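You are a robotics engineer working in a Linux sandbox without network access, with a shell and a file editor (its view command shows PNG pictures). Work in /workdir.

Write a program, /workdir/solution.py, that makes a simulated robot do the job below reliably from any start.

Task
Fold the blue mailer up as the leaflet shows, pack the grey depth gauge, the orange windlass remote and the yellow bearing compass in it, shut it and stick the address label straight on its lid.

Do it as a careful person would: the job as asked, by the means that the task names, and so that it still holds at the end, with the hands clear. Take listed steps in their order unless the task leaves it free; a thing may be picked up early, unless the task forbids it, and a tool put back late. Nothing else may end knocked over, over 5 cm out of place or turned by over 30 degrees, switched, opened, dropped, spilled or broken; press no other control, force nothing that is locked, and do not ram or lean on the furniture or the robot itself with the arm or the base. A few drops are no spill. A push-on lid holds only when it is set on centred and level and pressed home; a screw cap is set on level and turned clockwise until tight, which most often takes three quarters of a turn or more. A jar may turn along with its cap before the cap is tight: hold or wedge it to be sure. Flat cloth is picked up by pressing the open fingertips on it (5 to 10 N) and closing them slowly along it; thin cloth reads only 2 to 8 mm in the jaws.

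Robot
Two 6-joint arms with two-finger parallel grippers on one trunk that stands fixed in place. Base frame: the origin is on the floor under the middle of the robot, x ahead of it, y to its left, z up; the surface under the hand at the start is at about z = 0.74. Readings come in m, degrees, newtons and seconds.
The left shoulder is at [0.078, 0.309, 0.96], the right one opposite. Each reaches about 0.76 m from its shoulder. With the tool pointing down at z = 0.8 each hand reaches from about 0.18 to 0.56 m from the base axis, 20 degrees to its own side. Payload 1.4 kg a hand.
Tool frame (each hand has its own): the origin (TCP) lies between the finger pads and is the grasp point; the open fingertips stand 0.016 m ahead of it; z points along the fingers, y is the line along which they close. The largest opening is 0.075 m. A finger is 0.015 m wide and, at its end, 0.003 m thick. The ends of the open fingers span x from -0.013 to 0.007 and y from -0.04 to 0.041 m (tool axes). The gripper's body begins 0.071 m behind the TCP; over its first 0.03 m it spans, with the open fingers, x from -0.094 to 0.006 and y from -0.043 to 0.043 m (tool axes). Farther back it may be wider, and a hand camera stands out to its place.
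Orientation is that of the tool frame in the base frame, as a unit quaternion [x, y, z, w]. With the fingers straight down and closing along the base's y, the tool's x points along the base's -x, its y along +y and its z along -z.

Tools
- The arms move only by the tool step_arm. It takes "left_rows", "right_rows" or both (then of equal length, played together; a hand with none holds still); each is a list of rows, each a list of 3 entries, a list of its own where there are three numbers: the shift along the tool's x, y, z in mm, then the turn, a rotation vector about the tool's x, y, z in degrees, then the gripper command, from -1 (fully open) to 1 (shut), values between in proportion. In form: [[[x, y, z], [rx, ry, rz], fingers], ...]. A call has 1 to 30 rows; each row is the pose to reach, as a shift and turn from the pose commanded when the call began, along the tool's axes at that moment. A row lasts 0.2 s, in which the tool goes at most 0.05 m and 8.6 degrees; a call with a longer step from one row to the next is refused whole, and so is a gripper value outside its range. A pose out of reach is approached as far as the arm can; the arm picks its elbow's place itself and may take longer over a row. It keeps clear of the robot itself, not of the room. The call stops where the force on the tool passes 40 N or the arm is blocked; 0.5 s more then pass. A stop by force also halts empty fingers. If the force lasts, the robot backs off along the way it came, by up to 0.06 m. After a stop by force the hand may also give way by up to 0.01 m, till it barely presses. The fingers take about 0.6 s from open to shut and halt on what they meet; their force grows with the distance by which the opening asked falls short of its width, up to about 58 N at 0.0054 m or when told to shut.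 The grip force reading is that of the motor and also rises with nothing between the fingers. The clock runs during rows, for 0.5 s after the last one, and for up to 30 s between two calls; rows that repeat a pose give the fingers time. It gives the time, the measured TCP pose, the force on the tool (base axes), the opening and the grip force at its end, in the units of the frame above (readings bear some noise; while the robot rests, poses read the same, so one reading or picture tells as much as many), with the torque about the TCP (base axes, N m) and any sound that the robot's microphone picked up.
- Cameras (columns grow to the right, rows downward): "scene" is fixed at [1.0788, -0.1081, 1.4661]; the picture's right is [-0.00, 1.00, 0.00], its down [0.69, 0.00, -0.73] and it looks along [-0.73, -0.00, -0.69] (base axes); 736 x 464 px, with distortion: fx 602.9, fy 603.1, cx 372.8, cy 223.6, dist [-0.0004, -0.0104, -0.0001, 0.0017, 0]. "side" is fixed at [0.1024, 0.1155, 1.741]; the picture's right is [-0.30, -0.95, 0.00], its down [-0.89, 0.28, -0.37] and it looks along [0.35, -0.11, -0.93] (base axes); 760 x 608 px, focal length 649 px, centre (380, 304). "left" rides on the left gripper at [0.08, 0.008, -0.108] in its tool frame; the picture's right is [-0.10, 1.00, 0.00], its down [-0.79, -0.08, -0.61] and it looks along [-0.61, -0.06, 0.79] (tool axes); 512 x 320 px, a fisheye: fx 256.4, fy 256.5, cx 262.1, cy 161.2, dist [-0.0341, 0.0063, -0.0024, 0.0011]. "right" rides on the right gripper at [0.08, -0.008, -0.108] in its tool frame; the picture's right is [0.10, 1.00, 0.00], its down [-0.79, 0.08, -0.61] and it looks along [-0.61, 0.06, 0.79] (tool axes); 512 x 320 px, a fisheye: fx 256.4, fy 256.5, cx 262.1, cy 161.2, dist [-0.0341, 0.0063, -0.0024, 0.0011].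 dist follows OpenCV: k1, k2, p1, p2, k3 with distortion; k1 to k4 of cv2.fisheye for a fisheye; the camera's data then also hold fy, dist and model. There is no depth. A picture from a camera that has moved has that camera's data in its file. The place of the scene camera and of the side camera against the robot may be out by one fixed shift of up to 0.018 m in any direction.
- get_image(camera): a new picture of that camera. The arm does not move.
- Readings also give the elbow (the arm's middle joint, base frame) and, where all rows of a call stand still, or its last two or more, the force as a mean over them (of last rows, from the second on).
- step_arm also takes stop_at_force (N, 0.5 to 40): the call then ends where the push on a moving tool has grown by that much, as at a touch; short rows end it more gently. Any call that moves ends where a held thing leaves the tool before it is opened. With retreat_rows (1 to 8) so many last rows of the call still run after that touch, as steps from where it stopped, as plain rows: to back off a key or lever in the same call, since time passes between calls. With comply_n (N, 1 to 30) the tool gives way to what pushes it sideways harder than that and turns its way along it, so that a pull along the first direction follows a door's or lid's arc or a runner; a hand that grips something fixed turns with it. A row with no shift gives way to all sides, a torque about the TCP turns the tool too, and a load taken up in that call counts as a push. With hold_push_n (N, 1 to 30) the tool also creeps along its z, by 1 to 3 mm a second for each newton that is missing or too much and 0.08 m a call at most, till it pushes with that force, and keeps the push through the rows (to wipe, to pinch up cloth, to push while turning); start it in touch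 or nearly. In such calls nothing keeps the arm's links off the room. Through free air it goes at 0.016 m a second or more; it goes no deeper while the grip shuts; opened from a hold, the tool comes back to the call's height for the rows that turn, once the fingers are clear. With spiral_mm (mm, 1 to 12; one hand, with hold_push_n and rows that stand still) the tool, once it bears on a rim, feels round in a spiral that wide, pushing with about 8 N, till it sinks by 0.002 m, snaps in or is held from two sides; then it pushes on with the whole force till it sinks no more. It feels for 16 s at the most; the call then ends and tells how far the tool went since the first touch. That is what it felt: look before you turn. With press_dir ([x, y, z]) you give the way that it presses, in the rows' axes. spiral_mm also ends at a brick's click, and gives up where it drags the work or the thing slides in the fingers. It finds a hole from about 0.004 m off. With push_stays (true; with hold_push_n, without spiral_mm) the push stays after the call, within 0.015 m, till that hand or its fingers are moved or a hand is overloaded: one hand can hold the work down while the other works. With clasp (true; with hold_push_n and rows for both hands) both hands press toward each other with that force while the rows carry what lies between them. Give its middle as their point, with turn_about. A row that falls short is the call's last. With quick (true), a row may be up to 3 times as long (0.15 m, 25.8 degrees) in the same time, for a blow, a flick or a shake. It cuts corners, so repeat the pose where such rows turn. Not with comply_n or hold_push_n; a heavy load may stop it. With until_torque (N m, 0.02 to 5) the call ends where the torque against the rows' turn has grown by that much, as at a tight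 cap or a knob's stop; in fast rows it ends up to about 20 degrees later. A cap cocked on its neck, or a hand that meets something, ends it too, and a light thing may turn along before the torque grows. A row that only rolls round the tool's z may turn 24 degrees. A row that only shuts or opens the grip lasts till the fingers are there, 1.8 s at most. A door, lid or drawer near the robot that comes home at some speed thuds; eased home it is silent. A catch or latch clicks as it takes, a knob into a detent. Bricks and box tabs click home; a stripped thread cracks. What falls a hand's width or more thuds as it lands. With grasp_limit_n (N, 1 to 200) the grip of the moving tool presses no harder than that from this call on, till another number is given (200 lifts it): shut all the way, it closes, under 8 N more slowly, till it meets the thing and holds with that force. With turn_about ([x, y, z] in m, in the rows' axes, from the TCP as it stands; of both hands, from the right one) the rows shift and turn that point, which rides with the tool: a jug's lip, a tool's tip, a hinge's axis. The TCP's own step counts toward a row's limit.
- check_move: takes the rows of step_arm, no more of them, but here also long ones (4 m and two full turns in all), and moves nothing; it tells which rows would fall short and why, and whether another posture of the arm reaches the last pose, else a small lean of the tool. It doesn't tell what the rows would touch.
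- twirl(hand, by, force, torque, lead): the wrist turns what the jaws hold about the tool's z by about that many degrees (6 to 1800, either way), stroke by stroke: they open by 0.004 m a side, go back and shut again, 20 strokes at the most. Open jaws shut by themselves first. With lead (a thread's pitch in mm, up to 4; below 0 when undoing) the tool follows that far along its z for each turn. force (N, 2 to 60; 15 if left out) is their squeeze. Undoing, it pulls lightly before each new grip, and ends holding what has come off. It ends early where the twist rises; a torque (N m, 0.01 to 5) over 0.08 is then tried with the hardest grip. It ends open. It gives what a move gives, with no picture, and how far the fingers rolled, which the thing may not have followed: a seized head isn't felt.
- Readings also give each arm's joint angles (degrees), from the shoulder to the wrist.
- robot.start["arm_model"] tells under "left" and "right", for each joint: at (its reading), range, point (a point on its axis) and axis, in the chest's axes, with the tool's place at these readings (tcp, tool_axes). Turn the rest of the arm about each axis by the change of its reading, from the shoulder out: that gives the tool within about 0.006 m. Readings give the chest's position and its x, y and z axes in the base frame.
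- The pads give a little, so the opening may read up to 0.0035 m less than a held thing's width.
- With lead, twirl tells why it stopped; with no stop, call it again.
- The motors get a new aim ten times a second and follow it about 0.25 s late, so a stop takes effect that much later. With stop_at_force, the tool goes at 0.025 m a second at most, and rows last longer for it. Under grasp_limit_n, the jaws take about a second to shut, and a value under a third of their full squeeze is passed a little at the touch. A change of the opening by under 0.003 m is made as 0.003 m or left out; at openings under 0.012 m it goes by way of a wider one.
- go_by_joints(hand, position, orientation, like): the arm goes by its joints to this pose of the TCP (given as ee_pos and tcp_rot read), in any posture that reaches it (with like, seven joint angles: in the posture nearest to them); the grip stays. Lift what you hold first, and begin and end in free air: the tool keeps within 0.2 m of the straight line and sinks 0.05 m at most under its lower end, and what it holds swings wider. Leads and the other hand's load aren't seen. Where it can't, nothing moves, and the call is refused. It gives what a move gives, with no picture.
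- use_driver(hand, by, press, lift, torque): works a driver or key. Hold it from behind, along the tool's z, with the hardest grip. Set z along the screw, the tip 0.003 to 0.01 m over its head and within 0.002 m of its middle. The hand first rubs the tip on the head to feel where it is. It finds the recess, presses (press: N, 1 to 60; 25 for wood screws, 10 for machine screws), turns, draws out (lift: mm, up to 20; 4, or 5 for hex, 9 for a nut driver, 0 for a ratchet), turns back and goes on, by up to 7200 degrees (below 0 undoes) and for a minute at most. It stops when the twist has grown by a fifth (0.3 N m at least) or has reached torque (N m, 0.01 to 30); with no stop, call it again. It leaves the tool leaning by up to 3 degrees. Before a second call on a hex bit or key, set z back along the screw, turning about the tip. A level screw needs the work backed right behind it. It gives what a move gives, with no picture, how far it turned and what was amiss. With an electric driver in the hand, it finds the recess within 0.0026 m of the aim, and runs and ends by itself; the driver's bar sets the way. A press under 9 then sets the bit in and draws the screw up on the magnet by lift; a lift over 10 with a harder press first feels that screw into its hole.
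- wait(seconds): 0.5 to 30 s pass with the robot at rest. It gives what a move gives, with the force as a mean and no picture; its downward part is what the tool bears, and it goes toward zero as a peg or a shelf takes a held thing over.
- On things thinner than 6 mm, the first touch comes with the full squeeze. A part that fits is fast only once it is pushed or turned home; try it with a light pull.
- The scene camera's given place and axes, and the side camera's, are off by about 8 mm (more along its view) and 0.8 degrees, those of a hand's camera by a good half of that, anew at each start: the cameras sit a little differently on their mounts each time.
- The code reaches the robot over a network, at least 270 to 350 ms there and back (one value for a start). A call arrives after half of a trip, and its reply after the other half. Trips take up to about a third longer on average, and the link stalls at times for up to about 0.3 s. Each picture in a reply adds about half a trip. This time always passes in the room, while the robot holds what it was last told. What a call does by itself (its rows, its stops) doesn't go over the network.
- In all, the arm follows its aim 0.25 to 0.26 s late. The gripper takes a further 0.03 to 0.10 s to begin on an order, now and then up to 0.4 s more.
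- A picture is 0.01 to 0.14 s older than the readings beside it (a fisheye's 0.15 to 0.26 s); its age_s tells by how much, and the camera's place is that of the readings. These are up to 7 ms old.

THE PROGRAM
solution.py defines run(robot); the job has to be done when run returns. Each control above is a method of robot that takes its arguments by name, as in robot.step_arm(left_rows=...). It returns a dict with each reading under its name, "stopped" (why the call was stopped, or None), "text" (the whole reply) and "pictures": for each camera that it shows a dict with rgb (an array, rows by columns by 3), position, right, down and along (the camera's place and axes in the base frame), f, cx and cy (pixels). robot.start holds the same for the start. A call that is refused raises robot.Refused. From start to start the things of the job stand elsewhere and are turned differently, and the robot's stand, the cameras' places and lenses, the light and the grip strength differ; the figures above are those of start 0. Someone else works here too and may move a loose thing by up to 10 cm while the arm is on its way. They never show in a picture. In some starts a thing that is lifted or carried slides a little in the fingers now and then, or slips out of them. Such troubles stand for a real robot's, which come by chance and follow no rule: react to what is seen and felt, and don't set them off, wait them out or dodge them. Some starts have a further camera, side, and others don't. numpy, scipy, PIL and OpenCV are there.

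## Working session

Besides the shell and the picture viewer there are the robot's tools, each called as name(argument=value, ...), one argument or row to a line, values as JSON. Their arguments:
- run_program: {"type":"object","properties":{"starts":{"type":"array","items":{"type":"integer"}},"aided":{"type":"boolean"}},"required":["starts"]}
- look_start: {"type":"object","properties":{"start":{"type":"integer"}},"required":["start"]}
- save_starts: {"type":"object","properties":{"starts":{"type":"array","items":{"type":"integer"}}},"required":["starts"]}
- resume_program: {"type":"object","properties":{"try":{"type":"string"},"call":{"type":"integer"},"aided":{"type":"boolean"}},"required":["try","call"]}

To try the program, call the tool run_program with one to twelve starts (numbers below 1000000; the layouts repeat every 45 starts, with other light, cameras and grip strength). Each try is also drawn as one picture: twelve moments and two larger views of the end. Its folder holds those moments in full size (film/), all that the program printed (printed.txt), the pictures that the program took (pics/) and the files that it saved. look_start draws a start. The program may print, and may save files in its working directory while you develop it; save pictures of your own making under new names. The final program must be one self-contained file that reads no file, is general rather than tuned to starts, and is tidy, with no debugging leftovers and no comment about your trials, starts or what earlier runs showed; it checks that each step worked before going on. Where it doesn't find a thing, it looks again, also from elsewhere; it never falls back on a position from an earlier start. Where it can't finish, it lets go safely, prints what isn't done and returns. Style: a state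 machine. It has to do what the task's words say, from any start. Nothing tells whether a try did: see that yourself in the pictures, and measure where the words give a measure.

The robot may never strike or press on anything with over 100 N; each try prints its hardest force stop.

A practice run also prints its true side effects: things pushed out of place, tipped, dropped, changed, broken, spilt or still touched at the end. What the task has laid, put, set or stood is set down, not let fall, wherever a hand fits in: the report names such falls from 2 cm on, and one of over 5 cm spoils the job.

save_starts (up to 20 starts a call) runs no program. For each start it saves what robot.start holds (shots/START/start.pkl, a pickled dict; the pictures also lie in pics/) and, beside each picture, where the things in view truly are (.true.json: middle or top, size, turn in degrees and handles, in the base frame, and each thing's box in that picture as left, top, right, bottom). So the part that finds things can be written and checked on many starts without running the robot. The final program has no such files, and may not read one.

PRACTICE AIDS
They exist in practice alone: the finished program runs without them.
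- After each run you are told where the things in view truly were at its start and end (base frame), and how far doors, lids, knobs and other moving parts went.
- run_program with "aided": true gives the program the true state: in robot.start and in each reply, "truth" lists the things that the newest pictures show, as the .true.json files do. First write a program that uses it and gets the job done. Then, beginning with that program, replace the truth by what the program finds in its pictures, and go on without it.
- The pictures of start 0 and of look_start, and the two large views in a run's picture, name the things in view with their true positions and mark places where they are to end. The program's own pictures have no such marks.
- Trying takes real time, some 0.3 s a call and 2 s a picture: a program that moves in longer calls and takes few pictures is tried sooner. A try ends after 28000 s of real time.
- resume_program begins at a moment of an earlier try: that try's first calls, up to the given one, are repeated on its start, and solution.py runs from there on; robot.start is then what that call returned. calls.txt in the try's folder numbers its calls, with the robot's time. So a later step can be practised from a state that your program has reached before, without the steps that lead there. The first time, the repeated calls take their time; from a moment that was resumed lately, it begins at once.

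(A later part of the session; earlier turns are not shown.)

View /workdir/v/m0.png

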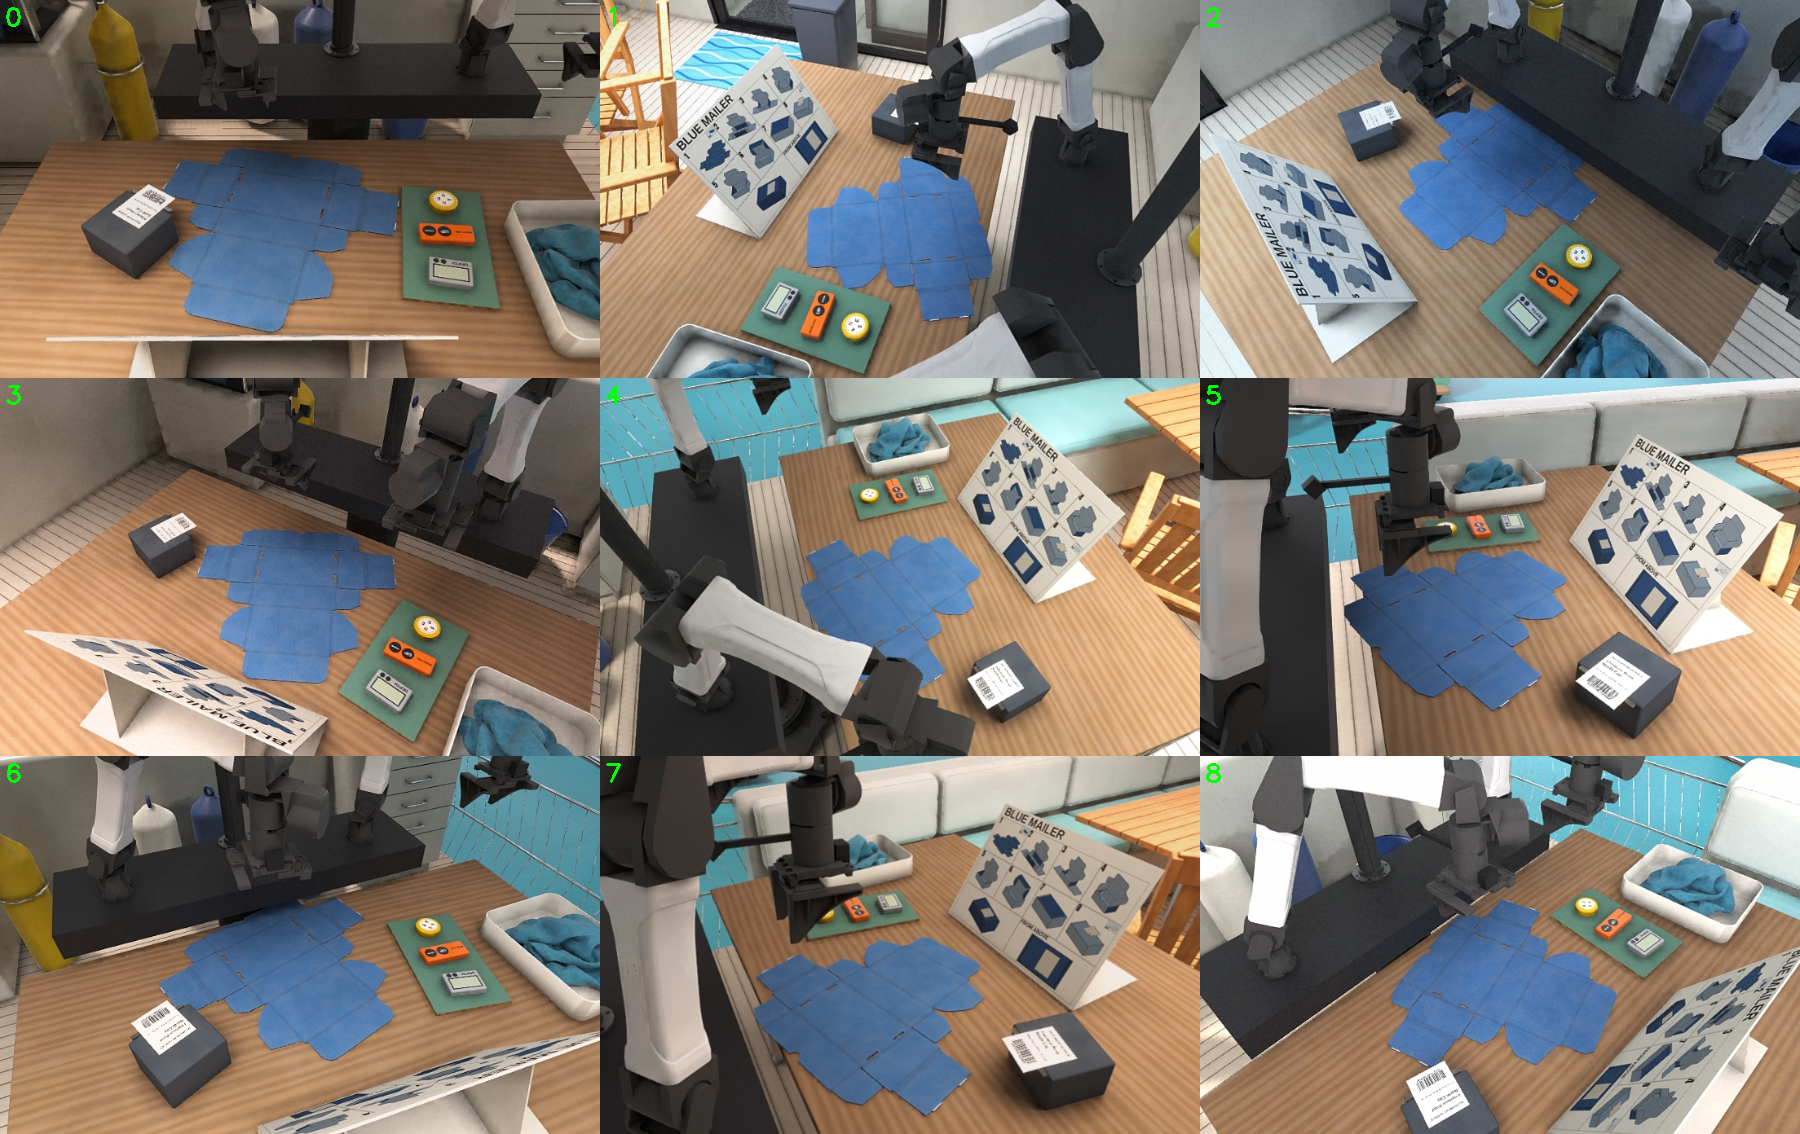

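save_starts(
  starts=[20,21,22,23,24,25,26,27,28,29,30,31,32,33,34,35,36,37,38,39],
)

```text
shots/20: start.pkl, pics/000_scene.true.json, pics/000_right.true.json, pics/000_left.true.json, pics/000_side.true.json
shots/21: start.pkl, pics/000_scene.true.json, pics/000_right.true.json, pics/000_left.true.json, pics/000_side.true.json
shots/22: start.pkl, pics/000_scene.true.json, pics/000_right.true.json, pics/000_left.true.json, pics/000_side.true.json
shots/23: start.pkl, pics/000_scene.true.json, pics/000_right.true.json, pics/000_left.true.json, pics/000_side.true.json
shots/24: start.pkl, pics/000_scene.true.json, pics/000_right.true.json, pics/000_left.true.json, pics/000_side.true.json
shots/25: start.pkl, pics/000_scene.true.json, pics/000_right.true.json, pics/000_left.true.json, pics/000_side.true.json
shots/26: start.pkl, pics/000_scene.true.json, pics/000_right.true.json, pics/000_left.true.json, pics/000_side.true.json
shots/27: start.pkl, pics/000_scene.true.json, pics/000_right.true.json, pics/000_left.true.json, pics/000_side.true.json
shots/28: start.pkl, pics/000_scene.true.json, pics/000_right.true.json, pics/000_left.true.json, pics/000_side.true.json
shots/29: start.pkl, pics/000_scene.true.json, pics/000_right.true.json, pics/000_left.true.json, pics/000_side.true.json
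shots/30: start.pkl, pics/000_scene.true.json, pics/000_right.true.json, pics/000_left.true.json, pics/000_side.true.json
shots/31: start.pkl, pics/000_scene.true.json, pics/000_right.true.json, pics/000_left.true.json, pics/000_side.true.json
shots/32: start.pkl, pics/000_scene.true.json, pics/000_right.true.json, pics/000_left.true.json, pics/000_side.true.json
shots/33: start.pkl, pics/000_scene.true.json, pics/000_right.true.json, pics/000_left.true.json, pics/000_side.true.json
shots/34: start.pkl, pics/000_scene.true.json, pics/000_right.true.json, pics/000_left.true.json, pics/000_side.true.json
shots/35: start.pkl, pics/000_scene.true.json, pics/000_right.true.json, pics/000_left.true.json, pics/000_side.true.json
shots/36: start.pkl, pics/000_scene.true.json, pics/000_right.true.json, pics/000_left.true.json, pics/000_side.true.json
shots/37: start.pkl, pics/000_scene.true.json, pics/000_right.true.json, pics/000_left.true.json, pics/000_side.true.json
shots/38: start.pkl, pics/000_scene.true.json, pics/000_right.true.json, pics/000_left.true.json, pics/000_side.true.json
shots/39: start.pkl, pics/000_scene.true.json, pics/000_right.true.json, pics/000_left.true.json, pics/000_side.true.json
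```

save_starts(
  starts=[40,41,42,43,44,45,46,47,90,91],
)

```text
shots/40: start.pkl, pics/000_scene.true.json, pics/000_right.true.json, pics/000_left.true.json, pics/000_side.true.json
shots/41: start.pkl, pics/000_scene.true.json, pics/000_right.true.json, pics/000_left.true.json, pics/000_side.true.json
shots/42: start.pkl, pics/000_scene.true.json, pics/000_right.true.json, pics/000_left.true.json, pics/000_side.true.json
shots/43: start.pkl, pics/000_scene.true.json, pics/000_right.true.json, pics/000_left.true.json, pics/000_side.true.json
shots/44: start.pkl, pics/000_scene.true.json, pics/000_right.true.json, pics/000_left.true.json, pics/000_side.true.json
shots/45: start.pkl, pics/000_scene.true.json, pics/000_right.true.json, pics/000_left.true.json, pics/000_side.true.json
shots/46: start.pkl, pics/000_scene.true.json, pics/000_right.true.json, pics/000_left.true.json, pics/000_side.true.json
shots/47: start.pkl, pics/000_scene.true.json, pics/000_right.true.json, pics/000_left.true.json, pics/000_side.true.json
shots/90: start.pkl, pics/000_scene.true.json, pics/000_right.true.json, pics/000_left.true.json, pics/000_side.true.json
shots/91: start.pkl, pics/000_scene.true.json, pics/000_right.true.json, pics/000_left.true.json, pics/000_side.true.json
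```

```bash
cd /workdir; python3 - <<'E'
import json,glob,pickle,os
import numpy as np
for i in list(range(48))+[90,91]:
    T={}
    for f in glob.glob(f'/workdir/shots/{i}/pics/*.true.json'):
        for t in json.load(open(f))['things']: T[t['name']]=t
    d=pickle.load(open(f'shots/{i}/start.pkl','rb'))
    m=T['blue mailer']; l=T.get('address label',{}); g=T.get('grey depth gauge',{}); c=T.get('yellow bearing compass',{})
    print(i, m['centre'],m['size'][:2],m['yaw'],'L',l.get('centre'),l.get('yaw'),'G',g.get('centre'),'C',c.get('centre'), 'side' in d['pictures'], np.round(d['pictures']['scene']['position'],2), d['chest position'][2], d['pictures']['scene']['rgb'].shape[:2],d['pictures']['left']['rgb'].shape[:2])
E
```

```text
0 [0.36, -0.149, 0.741] [0.206, 0.123] -104.0 L [0.46, -0.393, 0.815] -123.0 G [0.573, 0.156, 0.758] C [0.4, 0.181, 0.758] True [ 1.08 -0.11  1.47] 0.9602 (464, 736) (320, 512)
1 [0.36, -0.071, 0.741] [0.206, 0.123] -67.0 L [0.508, -0.39, 0.815] -100.0 G [0.622, 0.229, 0.758] C [0.447, 0.236, 0.758] True [0.26 0.57 1.66] 0.9599 (464, 736) (320, 512)
2 [0.243, -0.123, 0.741] [0.206, 0.123] -90.0 L [0.424, -0.416, 0.815] -108.0 G [0.534, 0.19, 0.758] C [0.359, 0.19, 0.758] True [0.76 0.33 1.61] 0.96 (464, 736) (320, 512)
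3 [0.36, -0.063, 0.741] [0.206, 0.123] -63.0 L [0.463, -0.362, 0.815] -107.0 G [0.557, 0.264, 0.758] C [0.382, 0.28, 0.758] True [0.92 0.29 1.5 ] 0.96 (464, 736) (320, 512)
4 [0.401, -0.137, 0.741] [0.206, 0.123] -74.0 L [0.591, -0.439, 0.815] -81.0 G [0.686, 0.235, 0.758] C [0.511, 0.241, 0.758] True [ 0.32 -0.68  1.63] 0.9599 (464, 736) (320, 512)
5 [0.345, 0.011, 0.741] [0.206, 0.123] -67.0 L [0.561, -0.291, 0.815] -67.0 G [0.619, 0.311, 0.758] C [0.445, 0.33, 0.758] True [ 0.23 -0.68  1.34] 0.96 (464, 736) (320, 512)
6 [0.245, -0.02, 0.741] [0.206, 0.123] -75.0 L [0.43, -0.271, 0.815] -68.0 G [0.514, 0.3, 0.758] C [0.343, 0.334, 0.758] True [ 0.94 -0.21  1.42] 0.9602 (464, 736) (320, 512)
7 [0.356, -0.072, 0.741] [0.206, 0.123] -73.0 L [0.557, -0.347, 0.815] -103.0 G [0.613, 0.251, 0.758] C [0.441, 0.284, 0.758] True [ 0.13 -0.68  1.36] 0.9599 (464, 736) (320, 512)
8 [0.281, 0.006, 0.741] [0.206, 0.123] -76.0 L [0.465, -0.26, 0.815] -107.0 G [0.536, 0.314, 0.758] C [0.362, 0.332, 0.758] True [ 0.75 -0.42  1.5 ] 0.9599 (464, 736) (320, 512)
9 [0.319, -0.141, 0.741] [0.206, 0.123] -96.0 L [0.51, -0.378, 0.815] -88.0 G [0.559, 0.212, 0.758] C [0.384, 0.226, 0.758] True [ 0.27 -0.68  1.45] 0.9598 (464, 736) (320, 512)
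10 [0.343, -0.1, 0.741] [0.206, 0.123] -72.0 L [0.502, -0.347, 0.815] -108.0 G [0.614, 0.238, 0.758] C [0.439, 0.238, 0.758] True [0.64 0.76 1.39] 0.9601 (464, 736) (320, 512)
11 [0.35, -0.015, 0.741] [0.206, 0.123] -101.0 L [0.476, -0.333, 0.815] -68.0 G [0.694, 0.277, 0.758] C [0.52, 0.264, 0.758] True [ 1.14 -0.08  1.54] 0.9599 (464, 736) (320, 512)
12 [0.344, -0.18, 0.741] [0.206, 0.123] -89.0 L [0.524, -0.445, 0.815] -105.0 G [0.633, 0.177, 0.758] C [0.458, 0.181, 0.758] True [ 0.2  -0.7   1.49] 0.9601 (464, 736) (320, 512)
13 [0.437, -0.214, 0.741] [0.206, 0.123] -68.0 L [0.611, -0.441, 0.815] -124.0 G [0.661, 0.117, 0.758] C [0.486, 0.12, 0.758] True [0.26 0.52 1.62] 0.96 (464, 736) (320, 512)
14 [0.394, -0.033, 0.741] [0.206, 0.123] -76.0 L [0.533, -0.335, 0.815] -53.0 G [0.628, 0.269, 0.758] C [0.454, 0.281, 0.758] True [ 1.12 -0.04  1.51] 0.9599 (464, 736) (320, 512)
15 [0.242, -0.06, 0.741] [0.206, 0.123] -91.0 L [0.417, -0.497, 0.815] -68.0 G [0.408, 0.19, 0.758] C [0.583, 0.186, 0.758] True [ 0.99 -0.2   1.55] 0.96 (464, 736) (320, 512)
16 [0.303, -0.057, 0.741] [0.206, 0.123] -93.0 L [0.421, -0.294, 0.815] -79.0 G [0.535, 0.328, 0.758] C [0.36, 0.337, 0.758] True [ 0.71 -0.33  1.59] 0.9599 (464, 736) (320, 512)
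17 [0.394, -0.206, 0.741] [0.206, 0.123] -64.0 L [0.564, -0.504, 0.815] -96.0 G [0.665, 0.111, 0.758] C [0.49, 0.122, 0.758] True [0.22 0.43 1.67] 0.9602 (464, 736) (320, 512)
18 [0.271, -0.075, 0.741] [0.206, 0.123] -71.0 L [0.408, -0.404, 0.815] -86.0 G [0.532, 0.238, 0.758] C [0.358, 0.231, 0.758] True [0.74 0.41 1.51] 0.9601 (464, 736) (320, 512)
19 [0.254, -0.177, 0.741] [0.206, 0.123] -91.0 L [0.404, -0.41, 0.815] -103.0 G [0.529, 0.148, 0.758] C [0.358, 0.182, 0.758] True [0.22 0.52 1.47] 0.96 (464, 736) (320, 512)
20 [0.293, -0.112, 0.741] [0.206, 0.123] -81.0 L [0.45, -0.398, 0.815] -108.0 G [0.589, 0.168, 0.758] C [0.414, 0.174, 0.758] True [ 0.32 -0.77  1.36] 0.96 (464, 736) (320, 512)
21 [0.245, -0.031, 0.741] [0.206, 0.123] -91.0 L [0.42, -0.355, 0.815] -107.0 G [0.511, 0.26, 0.758] C [0.338, 0.288, 0.758] True [ 0.87 -0.25  1.54] 0.96 (464, 736) (320, 512)
22 [0.302, -0.044, 0.741] [0.206, 0.123] -113.0 L [0.438, -0.366, 0.815] -108.0 G [0.514, 0.256, 0.758] C [0.342, 0.285, 0.758] True [-0.08 -1.3   1.76] 0.9601 (464, 736) (320, 512)
23 [0.307, -0.178, 0.741] [0.206, 0.123] -88.0 L [0.387, -0.489, 0.815] -76.0 G [0.536, 0.171, 0.758] C [0.361, 0.176, 0.758] True [0.93 0.09 1.61] 0.9601 (464, 736) (320, 512)
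24 [0.301, -0.191, 0.741] [0.206, 0.123] -59.0 L [0.394, -0.533, 0.815] -85.0 G [0.513, 0.13, 0.758] C [0.338, 0.132, 0.758] True [0.11 0.42 1.65] 0.96 (464, 736) (320, 512)
25 [0.294, -0.232, 0.741] [0.206, 0.123] -96.0 L [0.424, -0.476, 0.815] -91.0 G [0.524, 0.101, 0.758] C [0.35, 0.119, 0.758] True [ 0.05 -0.76  1.39] 0.96 (464, 736) (320, 512)
26 [0.398, -0.037, 0.741] [0.206, 0.123] -99.0 L [0.518, -0.309, 0.815] -107.0 G [0.621, 0.272, 0.758] C [0.447, 0.287, 0.758] True [ 0.09 -1.28  1.75] 0.9599 (464, 736) (320, 512)
27 [0.325, -0.196, 0.741] [0.206, 0.123] -80.0 L [0.471, -0.487, 0.815] -52.0 G [0.576, 0.108, 0.758] C [0.402, 0.119, 0.758] True [ 0.35 -0.75  1.54] 0.9601 (464, 736) (320, 512)
28 [0.305, -0.174, 0.741] [0.206, 0.123] -70.0 L [0.479, -0.398, 0.815] -106.0 G [0.575, 0.184, 0.758] C [0.4, 0.182, 0.758] True [ 1.06 -0.16  1.44] 0.96 (464, 736) (320, 512)
29 [0.333, -0.167, 0.741] [0.206, 0.123] -61.0 L [0.499, -0.469, 0.815] -101.0 G [0.568, 0.165, 0.758] C [0.394, 0.178, 0.758] True [ 0.22 -0.74  1.48] 0.96 (464, 736) (320, 512)
30 [0.405, -0.191, 0.741] [0.206, 0.123] -84.0 L [0.516, -0.5, 0.815] -57.0 G [0.624, 0.174, 0.758] C [0.449, 0.181, 0.758] True [0.08 0.61 1.97] 0.9599 (464, 736) (320, 512)
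31 [0.284, -0.139, 0.741] [0.206, 0.123] -103.0 L [0.4, -0.526, 0.815] -65.0 G [0.461, 0.121, 0.758] C [0.635, 0.139, 0.758] True [ 1.07 -0.34  1.47] 0.9601 (464, 736) (320, 512)
32 [0.368, -0.047, 0.741] [0.206, 0.123] -82.0 L [0.516, -0.354, 0.815] -93.0 G [0.629, 0.28, 0.758] C [0.455, 0.288, 0.758] True [ 0.14 -0.6   1.48] 0.9598 (464, 736) (320, 512)
33 [0.392, -0.214, 0.741] [0.206, 0.123] -71.0 L [0.59, -0.473, 0.815] -87.0 G [0.671, 0.128, 0.758] C [0.496, 0.124, 0.758] True [ 0.33 -0.8   1.44] 0.9599 (464, 736) (320, 512)
34 [0.314, -0.214, 0.741] [0.206, 0.123] -95.0 L [0.479, -0.496, 0.815] -114.0 G [0.497, 0.129, 0.758] C [0.322, 0.131, 0.758] True [ 0.2  -0.83  1.39] 0.96 (464, 736) (320, 512)
35 [0.275, -0.2, 0.741] [0.206, 0.123] -100.0 L [0.425, -0.476, 0.815] -79.0 G [0.421, 0.185, 0.758] C [0.596, 0.179, 0.758] True [0.03 0.4  1.67] 0.96 (464, 736) (320, 512)
36 [0.45, -0.222, 0.741] [0.206, 0.123] -98.0 L [0.602, -0.508, 0.815] -77.0 G [0.683, 0.116, 0.758] C [0.509, 0.138, 0.758] True [ 0.33 -0.82  1.48] 0.9601 (464, 736) (320, 512)
37 [0.369, -0.046, 0.741] [0.206, 0.123] -74.0 L [0.545, -0.328, 0.815] -64.0 G [0.605, 0.271, 0.758] C [0.43, 0.276, 0.758] True [ 0.31 -0.71  1.35] 0.9599 (464, 736) (320, 512)
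38 [0.319, -0.132, 0.741] [0.206, 0.123] -71.0 L [0.484, -0.394, 0.815] -95.0 G [0.573, 0.239, 0.758] C [0.398, 0.24, 0.758] True [ 1.11 -0.08  1.42] 0.96 (464, 736) (320, 512)
39 [0.24, -0.175, 0.741] [0.206, 0.123] -83.0 L [0.394, -0.521, 0.815] -64.0 G [0.509, 0.122, 0.758] C [0.334, 0.136, 0.758] True [ 0.88 -0.3   1.61] 0.9601 (464, 736) (320, 512)
40 [0.31, -0.19, 0.741] [0.206, 0.123] -99.0 L [0.414, -0.408, 0.815] -124.0 G [0.519, 0.164, 0.758] C [0.344, 0.171, 0.758] True [0.22 0.48 1.63] 0.9602 (464, 736) (320, 512)
41 [0.325, -0.246, 0.741] [0.206, 0.123] -87.0 L [0.495, -0.477, 0.815] -109.0 G [0.562, 0.122, 0.758] C [0.388, 0.135, 0.758] True [0.16 0.41 1.65] 0.9602 (464, 736) (320, 512)
42 [0.305, -0.103, 0.741] [0.206, 0.123] -108.0 L [0.462, -0.397, 0.815] -60.0 G [0.53, 0.286, 0.758] C [0.355, 0.291, 0.758] True [ 0.75 -0.6   1.48] 0.9602 (464, 736) (320, 512)
43 [0.259, -0.178, 0.741] [0.206, 0.123] -103.0 L [0.45, -0.443, 0.815] -111.0 G [0.528, 0.139, 0.758] C [0.357, 0.178, 0.758] True [-0.07  0.3   1.65] 0.96 (464, 736) (320, 512)
44 [0.46, 0.018, 0.741] [0.206, 0.123] -122.0 L [0.598, -0.306, 0.815] -117.0 G [0.682, 0.341, 0.758] C [0.507, 0.342, 0.758] True [ 0.34 -0.65  1.46] 0.9598 (464, 736) (320, 512)
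45 [0.36, -0.149, 0.741] [0.206, 0.123] -104.0 L [0.46, -0.393, 0.815] -123.0 G [0.573, 0.156, 0.758] C [0.4, 0.181, 0.758] True [0.85 0.42 1.59] 0.9602 (464, 736) (320, 512)
46 [0.36, -0.071, 0.741] [0.206, 0.123] -67.0 L [0.508, -0.39, 0.815] -100.0 G [0.622, 0.229, 0.758] C [0.447, 0.236, 0.758] True [1.11 0.02 1.52] 0.9599 (464, 736) (320, 512)
47 [0.243, -0.123, 0.741] [0.206, 0.123] -90.0 L [0.424, -0.416, 0.815] -108.0 G [0.534, 0.19, 0.758] C [0.359, 0.19, 0.758] True [0.49 0.47 1.65] 0.9599 (464, 736) (320, 512)
90 [0.36, -0.149, 0.741] [0.206, 0.123] -104.0 L [0.46, -0.393, 0.815] -123.0 G [0.573, 0.156, 0.758] C [0.4, 0.181, 0.758] True [0.98 0.19 1.55] 0.9599 (464, 736) (320, 512)
91 [0.36, -0.071, 0.741] [0.206, 0.123] -67.0 L [0.508, -0.39, 0.815] -100.0 G [0.622, 0.229, 0.758] C [0.447, 0.236, 0.758] True [ 0.16 -0.68  1.43] 0.9599 (464, 736) (320, 512)
```

```bash
cd /workdir; python3 -c "
import cv2, numpy as np
def cr(i,c,x0,y0,x1,y1,s=4):
    return cv2.resize((255*(cv2.imread(f'shots/{i}/pics/000_{c}.png')[y0:y1,x0:x1]/255.)**0.55).astype(np.uint8),None,fx=s,fy=s,interpolation=cv2.INTER_CUBIC)
a=cr(5,'scene',100,30,340,270); b=cr(7,'scene',120,0,360,240)
cv2.imwrite('v/g.png',np.hstack([a,b]))
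cv2.imwrite('v/g2.png',np.hstack([cr(5,'right',0,0,512,320,2),cr(5,'left',0,0,512,320,2)]))
"
```

```text
(no output)
```

View /workdir/v/g.png

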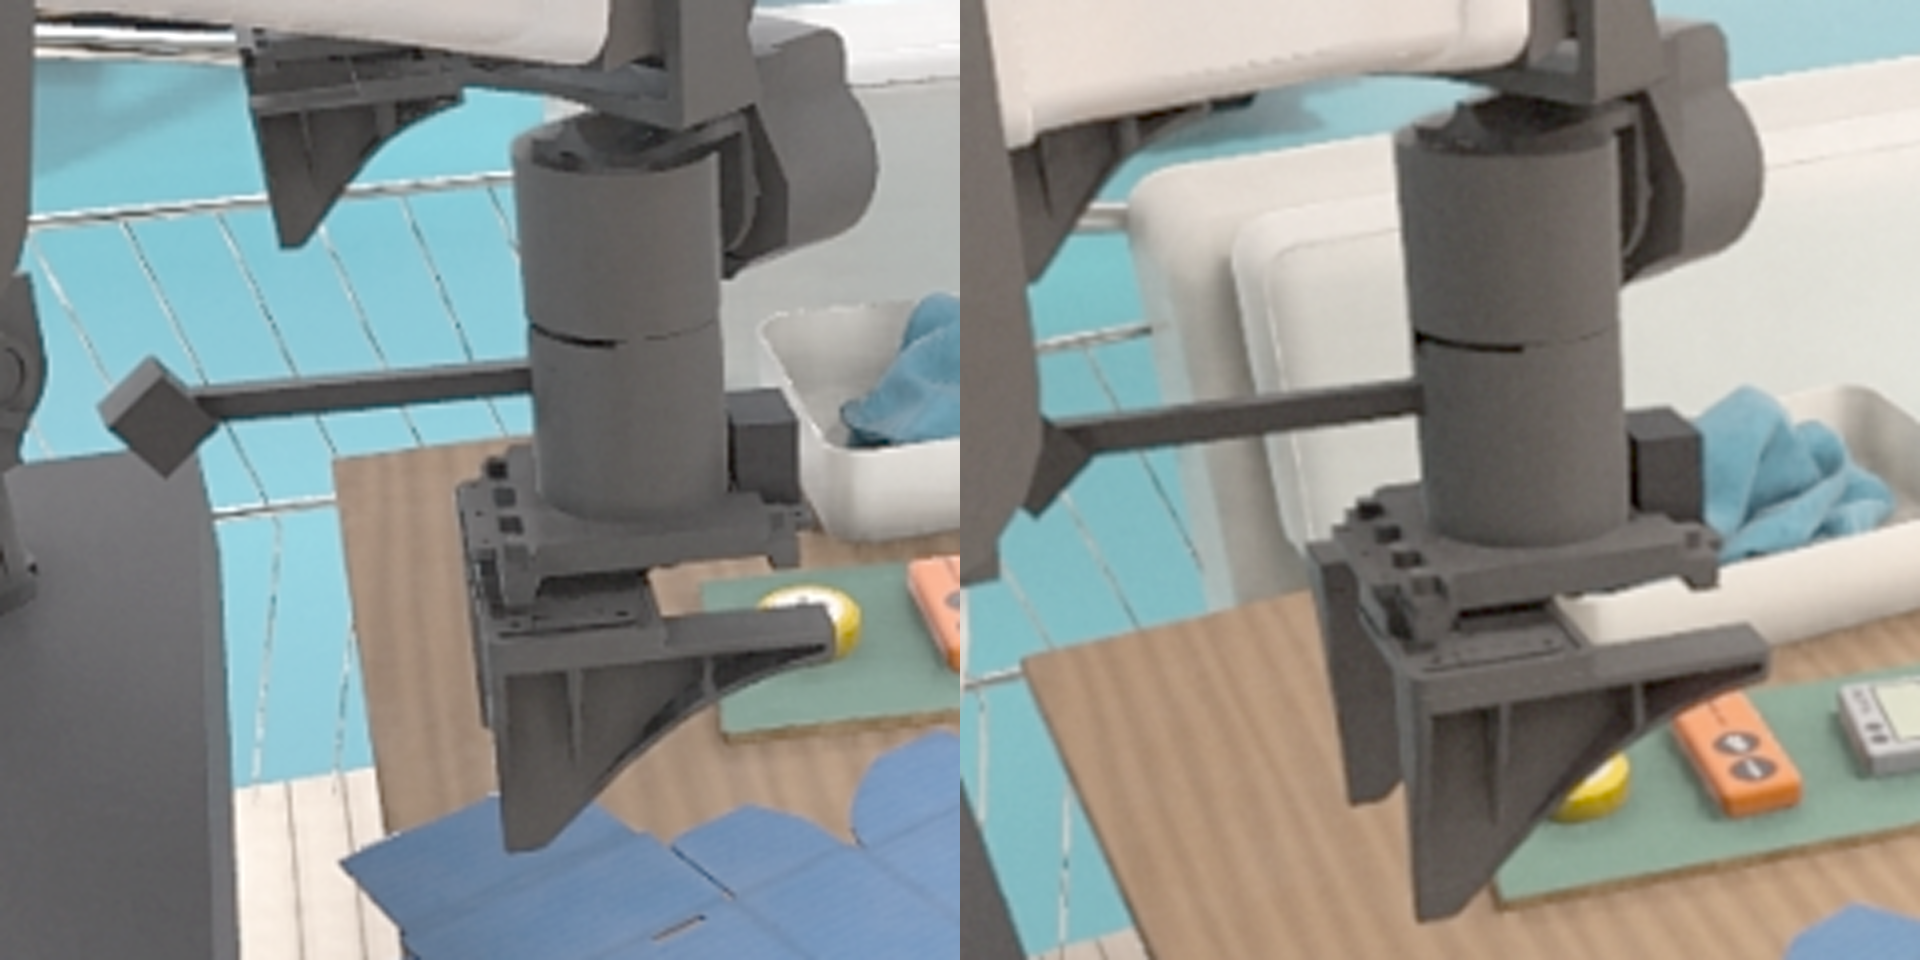

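View /workdir/v/g2.png

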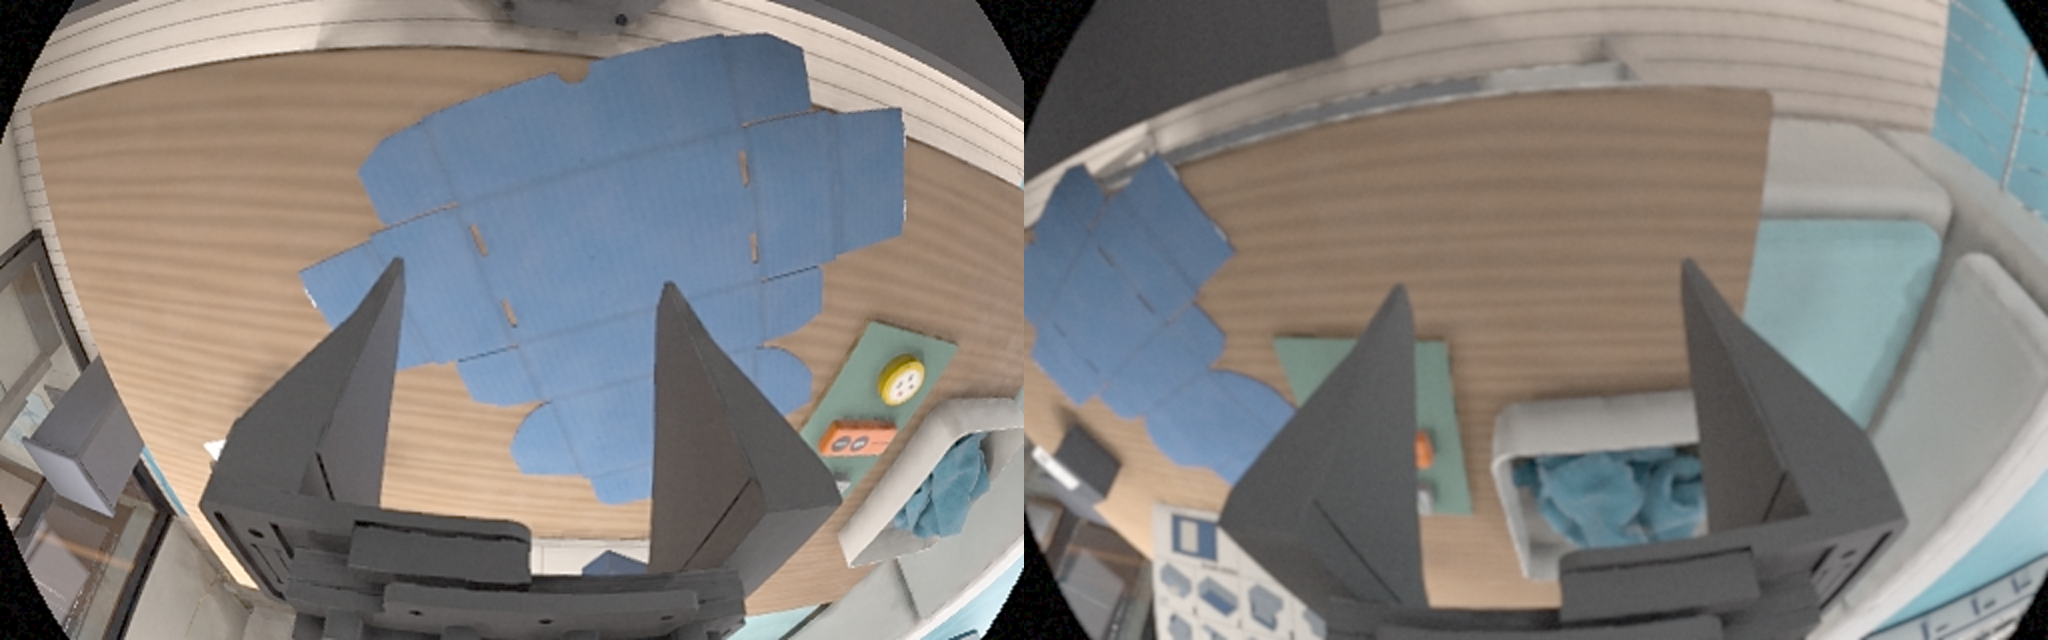

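run_program(
  starts=[0],
  aided=true,
)

```text
start 0: the program ran to its end; ended at 4 s after 4 calls; force stops 0; side effects: none; picture: runs/004_start0/film.png
truly, at the start (base frame, m): blue mailer middle [0.36, -0.149, 0.741], turned -104.0 degrees; grey depth gauge middle [0.573, 0.156, 0.758], turned -101.0 degrees; blue mailer inside top [0.364, -0.15, 0.743], turned -104.0 degrees; orange windlass remote middle [0.484, 0.169, 0.758], turned -94.0 degrees; yellow bearing compass middle [0.4, 0.181, 0.758], turned -98.0 degrees; address label middle [0.46, -0.393, 0.815], turned -123.0 degrees; blue mailer right outer wall middle [0.327, -0.282, 0.741], turned to 0.0 degrees (shut 90.0, open 0.0); blue mailer front wall middle [0.268, -0.126, 0.741], turned to 0.0 degrees (shut 90.0, open 0.0); blue mailer right front ear middle [0.238, -0.25, 0.741], turned to -0.0 degrees (shut 90.0, open 0.0); blue mailer right wall top middle [0.318, -0.318, 0.741], turned to 0.0 degrees (shut 90.0, open 0.0); blue mailer back wall middle [0.452, -0.172, 0.741], turned to -0.0 degrees (shut 90.0, open 0.0); blue mailer right back ear middle [0.42, -0.295, 0.741], turned to 0.0 degrees (shut 90.0, open 0.0); blue mailer right inner wall middle [0.309, -0.353, 0.741], turned to 0.0 degrees (shut 90.0, open 0.0); blue mailer left outer wall middle [0.393, -0.016, 0.741], turned to 0.0 degrees (shut 90.0, open 0.0); blue mailer left front ear middle [0.299, -0.003, 0.741], turned to -0.0 degrees (shut 90.0, open 0.0); blue mailer right lid wing middle [0.515, -0.308, 0.741], turned to 0.0 degrees (shut 90.0, open 0.0)
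truly, at the end (base frame, m): blue mailer middle [0.36, -0.149, 0.741], turned -104.0 degrees; grey depth gauge middle [0.573, 0.156, 0.758], turned -101.0 degrees; blue mailer inside top [0.364, -0.15, 0.743], turned -104.0 degrees; orange windlass remote middle [0.484, 0.169, 0.758], turned -94.0 degrees; yellow bearing compass middle [0.4, 0.181, 0.758], turned -98.0 degrees; address label middle [0.46, -0.393, 0.815], turned -123.0 degrees; blue mailer right outer wall middle [0.327, -0.282, 0.741], turned to 0.0 degrees (shut 90.0, open 0.0); blue mailer front wall middle [0.268, -0.126, 0.741], turned to 0.0 degrees (shut 90.0, open 0.0); blue mailer right front ear middle [0.238, -0.25, 0.741], turned to -0.0 degrees (shut 90.0, open 0.0); blue mailer right wall top middle [0.318, -0.318, 0.741], turned to 0.0 degrees (shut 90.0, open 0.0); blue mailer back wall middle [0.452, -0.172, 0.741], turned to -0.0 degrees (shut 90.0, open 0.0); blue mailer right back ear middle [0.42, -0.295, 0.741], turned to 0.0 degrees (shut 90.0, open 0.0); blue mailer right inner wall middle [0.309, -0.353, 0.741], turned to 0.0 degrees (shut 90.0, open 0.0); blue mailer left outer wall middle [0.393, -0.016, 0.741], turned to 0.0 degrees (shut 90.0, open 0.0); blue mailer left front ear middle [0.299, -0.003, 0.741], turned to -0.0 degrees (shut 90.0, open 0.0); blue mailer right lid wing middle [0.515, -0.308, 0.741], turned to 0.0 degrees (shut 90.0, open 0.0)
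truly, parts that move: blue mailer right outer wall turns from 90 (shut) to 0 (open) degrees: 0 at the start, 0 to 0 on the way, 0 at the end; blue mailer front wall turns from 90 (shut) to 0 (open) degrees: 0 at the start, 0 to 0 on the way, 0 at the end; blue mailer right front ear turns from 90 (shut) to 0 (open) degrees: -0 at the start, -0 to -0 on the way, -0 at the end; blue mailer right wall top turns from 90 (shut) to 0 (open) degrees: 0 at the start, 0 to 0 on the way, 0 at the end; blue mailer back wall turns from 90 (shut) to 0 (open) degrees: -0 at the start, -0 to -0 on the way, -0 at the end; blue mailer right back ear turns from 90 (shut) to 0 (open) degrees: 0 at the start, 0 to 0 on the way, 0 at the end; blue mailer right inner wall turns from 90 (shut) to 0 (open) degrees: 0 at the start, 0 to 0 on the way, 0 at the end; blue mailer left outer wall turns from 90 (shut) to 0 (open) degrees: 0 at the start, 0 to 0 on the way, 0 at the end
69, 0.758], 'size': [0.1, 0.042, 0.018], 'yaw': -94.0, 'tilt': 0, 'foot_top_z': [0.749, 0.767]}, {'name': 'yellow bearing compass', 'centre': [0.4, 0.181, 0.758], 'size': [0.056, 0.056, 0.019], 'yaw': -98.0, 'tilt': 0, 'foot_top_z': [0.749, 0.768]}, {'name': 'address label', 'centre': [0.46, -0.393, 0.815], 'size': [0.07, 0.09, 0.0], 'yaw': -123.0, 'tilt': 0, 'foot_top_z': [0.814, 0.816]}, {'name': 'blue mailer right outer wall', 'centre': [0.327, -0.282, 0.741], 'moves': 'turns', 'axis': [-0.97, 0.24, 0.0], 'pivot': [0.335, -0.249, 0.741], 'now': 0.0, 'shut_open': [90.0, 0.0]}, {'name': 'blue mailer front wall', 'centre': [0.268, -0.126, 0.741], 'moves': 'turns', 'axis': [0.24, 0.97, 0.0], 'pivot': [0.3, -0.134, 0.741], 'now': 0.0, 'shut_open': [90.0, 0.0]}, {'name': 'blue mailer right front ear', 'centre': [0.238, -0.25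, 0.741], 'handles': [[0.237, -0.272, 0.741]], 'moves': 'turns', 'axis': [-0.97, 0.24, 0.0], 'pivot': [0.243, -0.223, 0.741], 'now': -0.0, 'shut_open': [90.0, 0.0]}, {'name': 'blue mailer right wall top', 'centre': [0.318, -0.318, 0.741], 'moves': 'turns', 'axis': [-0.97, 0.24, 0.0], 'pivot': [0.319, -0.314, 0.741], 'now': 0.0, 'shut_open': [90.0, 0.0]}, {'name': 'blue mailer back wall', 'centre': [0.452, -0.172, 0.741], 'moves': 'turns', 'axis': [-0.24, -0.97, 0.0], 'pivot': [0.419, -0.164, 0.741], 'now': -0.0, 'shut_open': [90.0, 0.0]}, {'name': 'blue mailer right back ear', 'centre': [0.42, -0.295, 0.741], 'handles': [[0.411, -0.315, 0.741]], 'moves': 'turns', 'axis': [-0.97, 0.24, 0.0], 'pivot': [0.429, -0.269, 0.741], 'now': 0.0, 'shut_open': [90.0, 0.0]}, {'name': 'blue mailer right inner wall', 'centre': [0.309, -0.353, 0.741], 'handles': [[0.303, -0.377, 0.741]], 'moves': 'turns', 'axis': [-0.97, 0.24, 0.0], 'pivot': [0.317, -0.321, 0.741], 'now': 0.0, 'shut_open': [90.0, 0.0]}, {'name': 'blue mailer left outer wall', 'centre': [0.393, -0.016, 0.741], 'moves': 'turns', 'axis': [0.97, -0.24, 0.0], 'pivot': [0.385, -0.049, 0.741], 'now': 0.0, 'shut_open': [90.0, 0.0]}, {'name': 'blue mailer left front ear', 'centre': [0.299, -0.003, 0.741], 'handles': [[0.309, 0.018, 0.741]], 'moves': 'turns', 'axis': [0.97, -0.24, 0.0], 'pivot': [0.291, -0.029, 0.741], 'now': -0.0, 'shut_open': [90.0, 0.0]}, {'name': 'blue mailer right lid wing', 'centre': [0.515, -0.308, 0.741], 'handles': [[0.521, -0.335, 0.741]], 'moves': 'turns', 'axis': [-0.97, 0.24, 0.0], 'pivot': [0.519, -0.283, 0.741], 'now': 0.0, 'shut_open': [90.0, 0.0]}], 'pictures': {}}
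```

```bash
cd /workdir; ls -R runs | head -40; cut -c1-420 runs/004_start0/printed.txt; cat runs/004_start0/calls.txt
```

```text
runs:
004_start0

runs/004_start0:
calls.txt
film
film.png
pics
printed.txt
solution.py

runs/004_start0/film:
00_0s.png
01_0s.png
02_0s.png
03_0s.png
04_0s.png
05_0s.png
06_4s.png
07_4s.png
08_4s.png
09_4s.png
10_4s.png
11_4s.png

runs/004_start0/pics:
000_left.json
000_left.png
000_right.json
000_right.png
000_scene.json
000_scene.png
000_side.json
000_side.png
003_right.json
003_right.png
['stopped', 'text', 'time', 'left_ee_pos', 'left_tcp_rot', 'left_ft_force', 'left_moment', 'left_opening', 'left_grasp_force', 'left_joint angles', 'left_elbow', 'right_ee_pos', 'right_tcp_rot', 'right_ft_force', 'right_moment', 'right_opening', 'right_grasp_force', 'right_joint angles', 'right_elbow', 'chest position', 'chest axes', 'truth', 'pictures', 'arm_model']
['Refused', 'start']
{'name': 'blue mailer', 'centre': [0.36, -0.149, 0.741], 'size': [0.206, 0.123, 0.003], 'yaw': -104.0, 'tilt': 0, 'foot_top_z': [0.74, 0.743]}
{'name': 'grey depth gauge', 'centre': [0.573, 0.156, 0.758], 'size': [0.075, 0.052, 0.018], 'yaw': -101.0, 'tilt': 0, 'foot_top_z': [0.749, 0.767]}
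{'name': 'blue mailer inside', 'top': [0.364, -0.15, 0.743], 'size': [0.162, 0.096], 'yaw': -104.0}
{'name': 'orange windlass remote', 'centre': [0.484, 0.169, 0.758], 'size': [0.1, 0.042, 0.018], 'yaw': -94.0, 'tilt': 0, 'foot_top_z': [0.749, 0.767]}
{'name': 'yellow bearing compass', 'centre': [0.4, 0.181, 0.758], 'size': [0.056, 0.056, 0.019], 'yaw': -98.0, 'tilt': 0, 'foot_top_z': [0.749, 0.768]}
{'name': 'address label', 'centre': [0.46, -0.393, 0.815], 'size': [0.07, 0.09, 0.0], 'yaw': -123.0, 'tilt': 0, 'foot_top_z': [0.814, 0.816]}
{'name': 'blue mailer right outer wall', 'centre': [0.327, -0.282, 0.741], 'moves': 'turns', 'axis': [-0.97, 0.24, 0.0], 'pivot': [0.335, -0.249, 0.741], 'now': 0.0, 'shut_open': [90.0, 0.0]}
{'name': 'blue mailer front wall', 'centre': [0.268, -0.126, 0.741], 'moves': 'turns', 'axis': [0.24, 0.97, 0.0], 'pivot': [0.3, -0.134, 0.741], 'now': 0.0, 'shut_open': [90.0, 0.0]}
{'name': 'blue mailer right front ear', 'centre': [0.238, -0.25, 0.741], 'handles': [[0.237, -0.272, 0.741]], 'moves': 'turns', 'axis': [-0.97, 0.24, 0.0], 'pivot': [0.243, -0.223, 0.741], 'now': -0.0, 'shut_open': [90.0, 0.0]}
{'name': 'blue mailer right wall top', 'centre': [0.318, -0.318, 0.741], 'moves': 'turns', 'axis': [-0.97, 0.24, 0.0], 'pivot': [0.319, -0.314, 0.741], 'now': 0.0, 'shut_open': [90.0, 0.0]}
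{'name': 'blue mailer back wall', 'centre': [0.452, -0.172, 0.741], 'moves': 'turns', 'axis': [-0.24, -0.97, 0.0], 'pivot': [0.419, -0.164, 0.741], 'now': -0.0, 'shut_open': [90.0, 0.0]}
{'name': 'blue mailer right back ear', 'centre': [0.42, -0.295, 0.741], 'handles': [[0.411, -0.315, 0.741]], 'moves': 'turns', 'axis': [-0.97, 0.24, 0.0], 'pivot': [0.429, -0.269, 0.741], 'now': 0.0, 'shut_open': [90.0, 0.0]}
{'name': 'blue mailer right inner wall', 'centre': [0.309, -0.353, 0.741], 'handles': [[0.303, -0.377, 0.741]], 'moves': 'turns', 'axis': [-0.97, 0.24, 0.0], 'pivot': [0.317, -0.321, 0.741], 'now': 0.0, 'shut_open': [90.0, 0.0]}
{'name': 'blue mailer left outer wall', 'centre': [0.393, -0.016, 0.741], 'moves': 'turns', 'axis': [0.97, -0.24, 0.0], 'pivot': [0.385, -0.049, 0.741], 'now': 0.0, 'shut_open': [90.0, 0.0]}
{'name': 'blue mailer left front ear', 'centre': [0.299, -0.003, 0.741], 'handles': [[0.309, 0.018, 0.741]], 'moves': 'turns', 'axis': [0.97, -0.24, 0.0], 'pivot': [0.291, -0.029, 0.741], 'now': -0.0, 'shut_open': [90.0, 0.0]}
{'name': 'blue mailer right lid wing', 'centre': [0.515, -0.308, 0.741], 'handles': [[0.521, -0.335, 0.741]], 'moves': 'turns', 'axis': [-0.97, 0.24, 0.0], 'pivot': [0.519, -0.283, 0.741], 'now': 0.0, 'shut_open': [90.0, 0.0]}
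0.9306988716125488 dict_keys(['stopped', 'text', 'time', 'left_ee_pos', 'left_tcp_rot', 'left_ft_force', 'left_mean force', 'left_moment', 'left_opening', 'left_grasp_force', 'left_joint angles', 'left_elbow', 'right_ee_pos', 'right_tcp_rot', 'right_ft_force', 'right_mean force', 'right_moment', 'right_opening', 'right_grasp_force', 'right_joint angles', 'right_elbow', "right joints allow a turn about the tool's z of
time: 1.3
left_ee_pos: [0.2795, 0.4369, 0.9821]
left_tcp_rot: [0.0, 1.0, 0.001, 0.004]
left_ft_force: [0.0, 1.2, 0.2]
left_mean force: [0.15, 0.2, -0.13]
left_moment: [0.02, -0.04, 0.01]
left_opening: 0.075
left_grasp_force: 0.1
left_joint angles: [-27.6, 5.0, 0.0, 98.9, 75.7, 89.9, -27.6]
left_elbow: [0.098, 0.32, 1.223]
right_ee_pos: [0.3331, -0.2104, 0.964]
right_tcp_rot: [0.0, 1.0, -0.005, -0.008]
right_ft_force: [0.6, 0.2, 0.1]
right_mean force: [-0.42, -0.05, -0.6]
right_moment: [0.0, -0.01, 0.02]
right_opening: 0.075
right_grasp_force: 0.0
right_joint angles: [15.9, 13.5, 0.0, 93.2, 74.2, 90.3, 15.9]
right_elbow: [0.139, -0.2782, 1.217]
right joints allow a turn about the tool's z of: [100.0, -140.0]
chest position: [0.0, -0.0001, 0.9602]
chest axes: [[1.0, 0.0, 0.0], [0.0, 1.0, 0.0], [0.0, 0.0, 1.0]]
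[{'name': 'blue mailer', 'centre': [0.36, -0.149, 0.741], 'size': [0.206, 0.123, 0.003], 'yaw': -104.0, 'tilt': 0, 'foot_top_z': [0.74, 0.743]}, {'name': 'grey depth gauge', 'centre': [0.573, 0.156, 0.758], 'size': [0.075, 0.052, 0.018], 'yaw': -101.0, 'tilt': 0, 'foot_top_z': [0.749, 0.767]}, {'name': 'blue mailer inside', 'top': [0.364, -0.15, 0.743], 'size': [0.162, 0.096], 'yaw': -104.0}, {'name': 'orange windlas
0.8669500350952148 dict_keys(['stopped', 'text', 'time', 'left_ee_pos', 'left_tcp_rot', 'left_ft_force', 'left_mean force', 'left_moment', 'left_opening', 'left_grasp_force', 'left_joint angles', 'left_elbow', 'right_ee_pos', 'right_tcp_rot', 'right_ft_force', 'right_mean force', 'right_moment', 'right_opening', 'right_grasp_force', 'right_joint angles', 'right_elbow', 'chest position', 'chest axes', 'truth', 'pictur
time: 2.6
left_ee_pos: [0.2795, 0.4369, 0.9821]
left_tcp_rot: [0.0, 1.0, 0.001, 0.004]
left_ft_force: [0.0, -1.1, -0.4]
left_mean force: [-0.07, 0.09, -0.17]
left_moment: [0.01, 0.02, -0.03]
left_opening: 0.075
left_grasp_force: 0.0
left_joint angles: [-27.6, 5.0, 0.0, 98.9, 75.7, 89.9, -27.6]
left_elbow: [0.098, 0.32, 1.223]
right_ee_pos: [0.3331, -0.2104, 0.9641]
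right_tcp_rot: [0.0, 1.0, -0.005, -0.008]
right_ft_force: [0.2, -0.7, -0.1]
right_mean force: [-0.09, -0.05, -0.6]
right_moment: [0.04, 0.02, -0.02]
right_opening: 0.075
right_grasp_force: 0.1
right_joint angles: [15.9, 13.5, 0.0, 93.2, 74.2, 90.3, 15.9]
right_elbow: [0.139, -0.2782, 1.217]
chest position: [0.0, -0.0001, 0.9602]
chest axes: [[1.0, 0.0, 0.0], [0.0, 1.0, 0.0], [0.0, 0.0, 1.0]]
[{'name': 'blue mailer', 'centre': [0.36, -0.149, 0.741], 'size': [0.206, 0.123, 0.003], 'yaw': -104.0, 'tilt': 0, 'foot_top_z': [0.74, 0.743]}, {'name': 'grey depth gauge', 'centre': [0.573, 0.156, 0.758], 'size': [0.075, 0.052, 0.018], 'yaw': -101.0, 'tilt': 0, 'foot_top_z': [0.749, 0.767]}, {'name': 'blue mailer inside', 'top': [0.364, -0.15, 0.743], 'size': [0.162, 0.096], 'yaw': -104.0}, {'name': 'orange windlas
0.7455496788024902 dict_keys(['stopped', 'text', 'taken', 'truth', 'pictures']) ['right']
taken
16
{'stopped': None, 'text': 'right hand would fall short: row 2 (row 2: joint 4 at its end (1 is at the shoulder); short by 0.842 m and 0.0 degrees; no clear posture reaches the last pose from here)', 'right hand would fall short': 'row 2 (row 2: joint 4 at its end (1 is at the shoulder); short by 0.842 m and 0.0 degrees; no clear posture reaches the last pose from here)', 'truth': [{'name': 'blue mailer', 'centre': [0
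1 1.3 s step_arm
2 2.6 s wait
3 2.9 s get_image
4 3.4 s check_move
```

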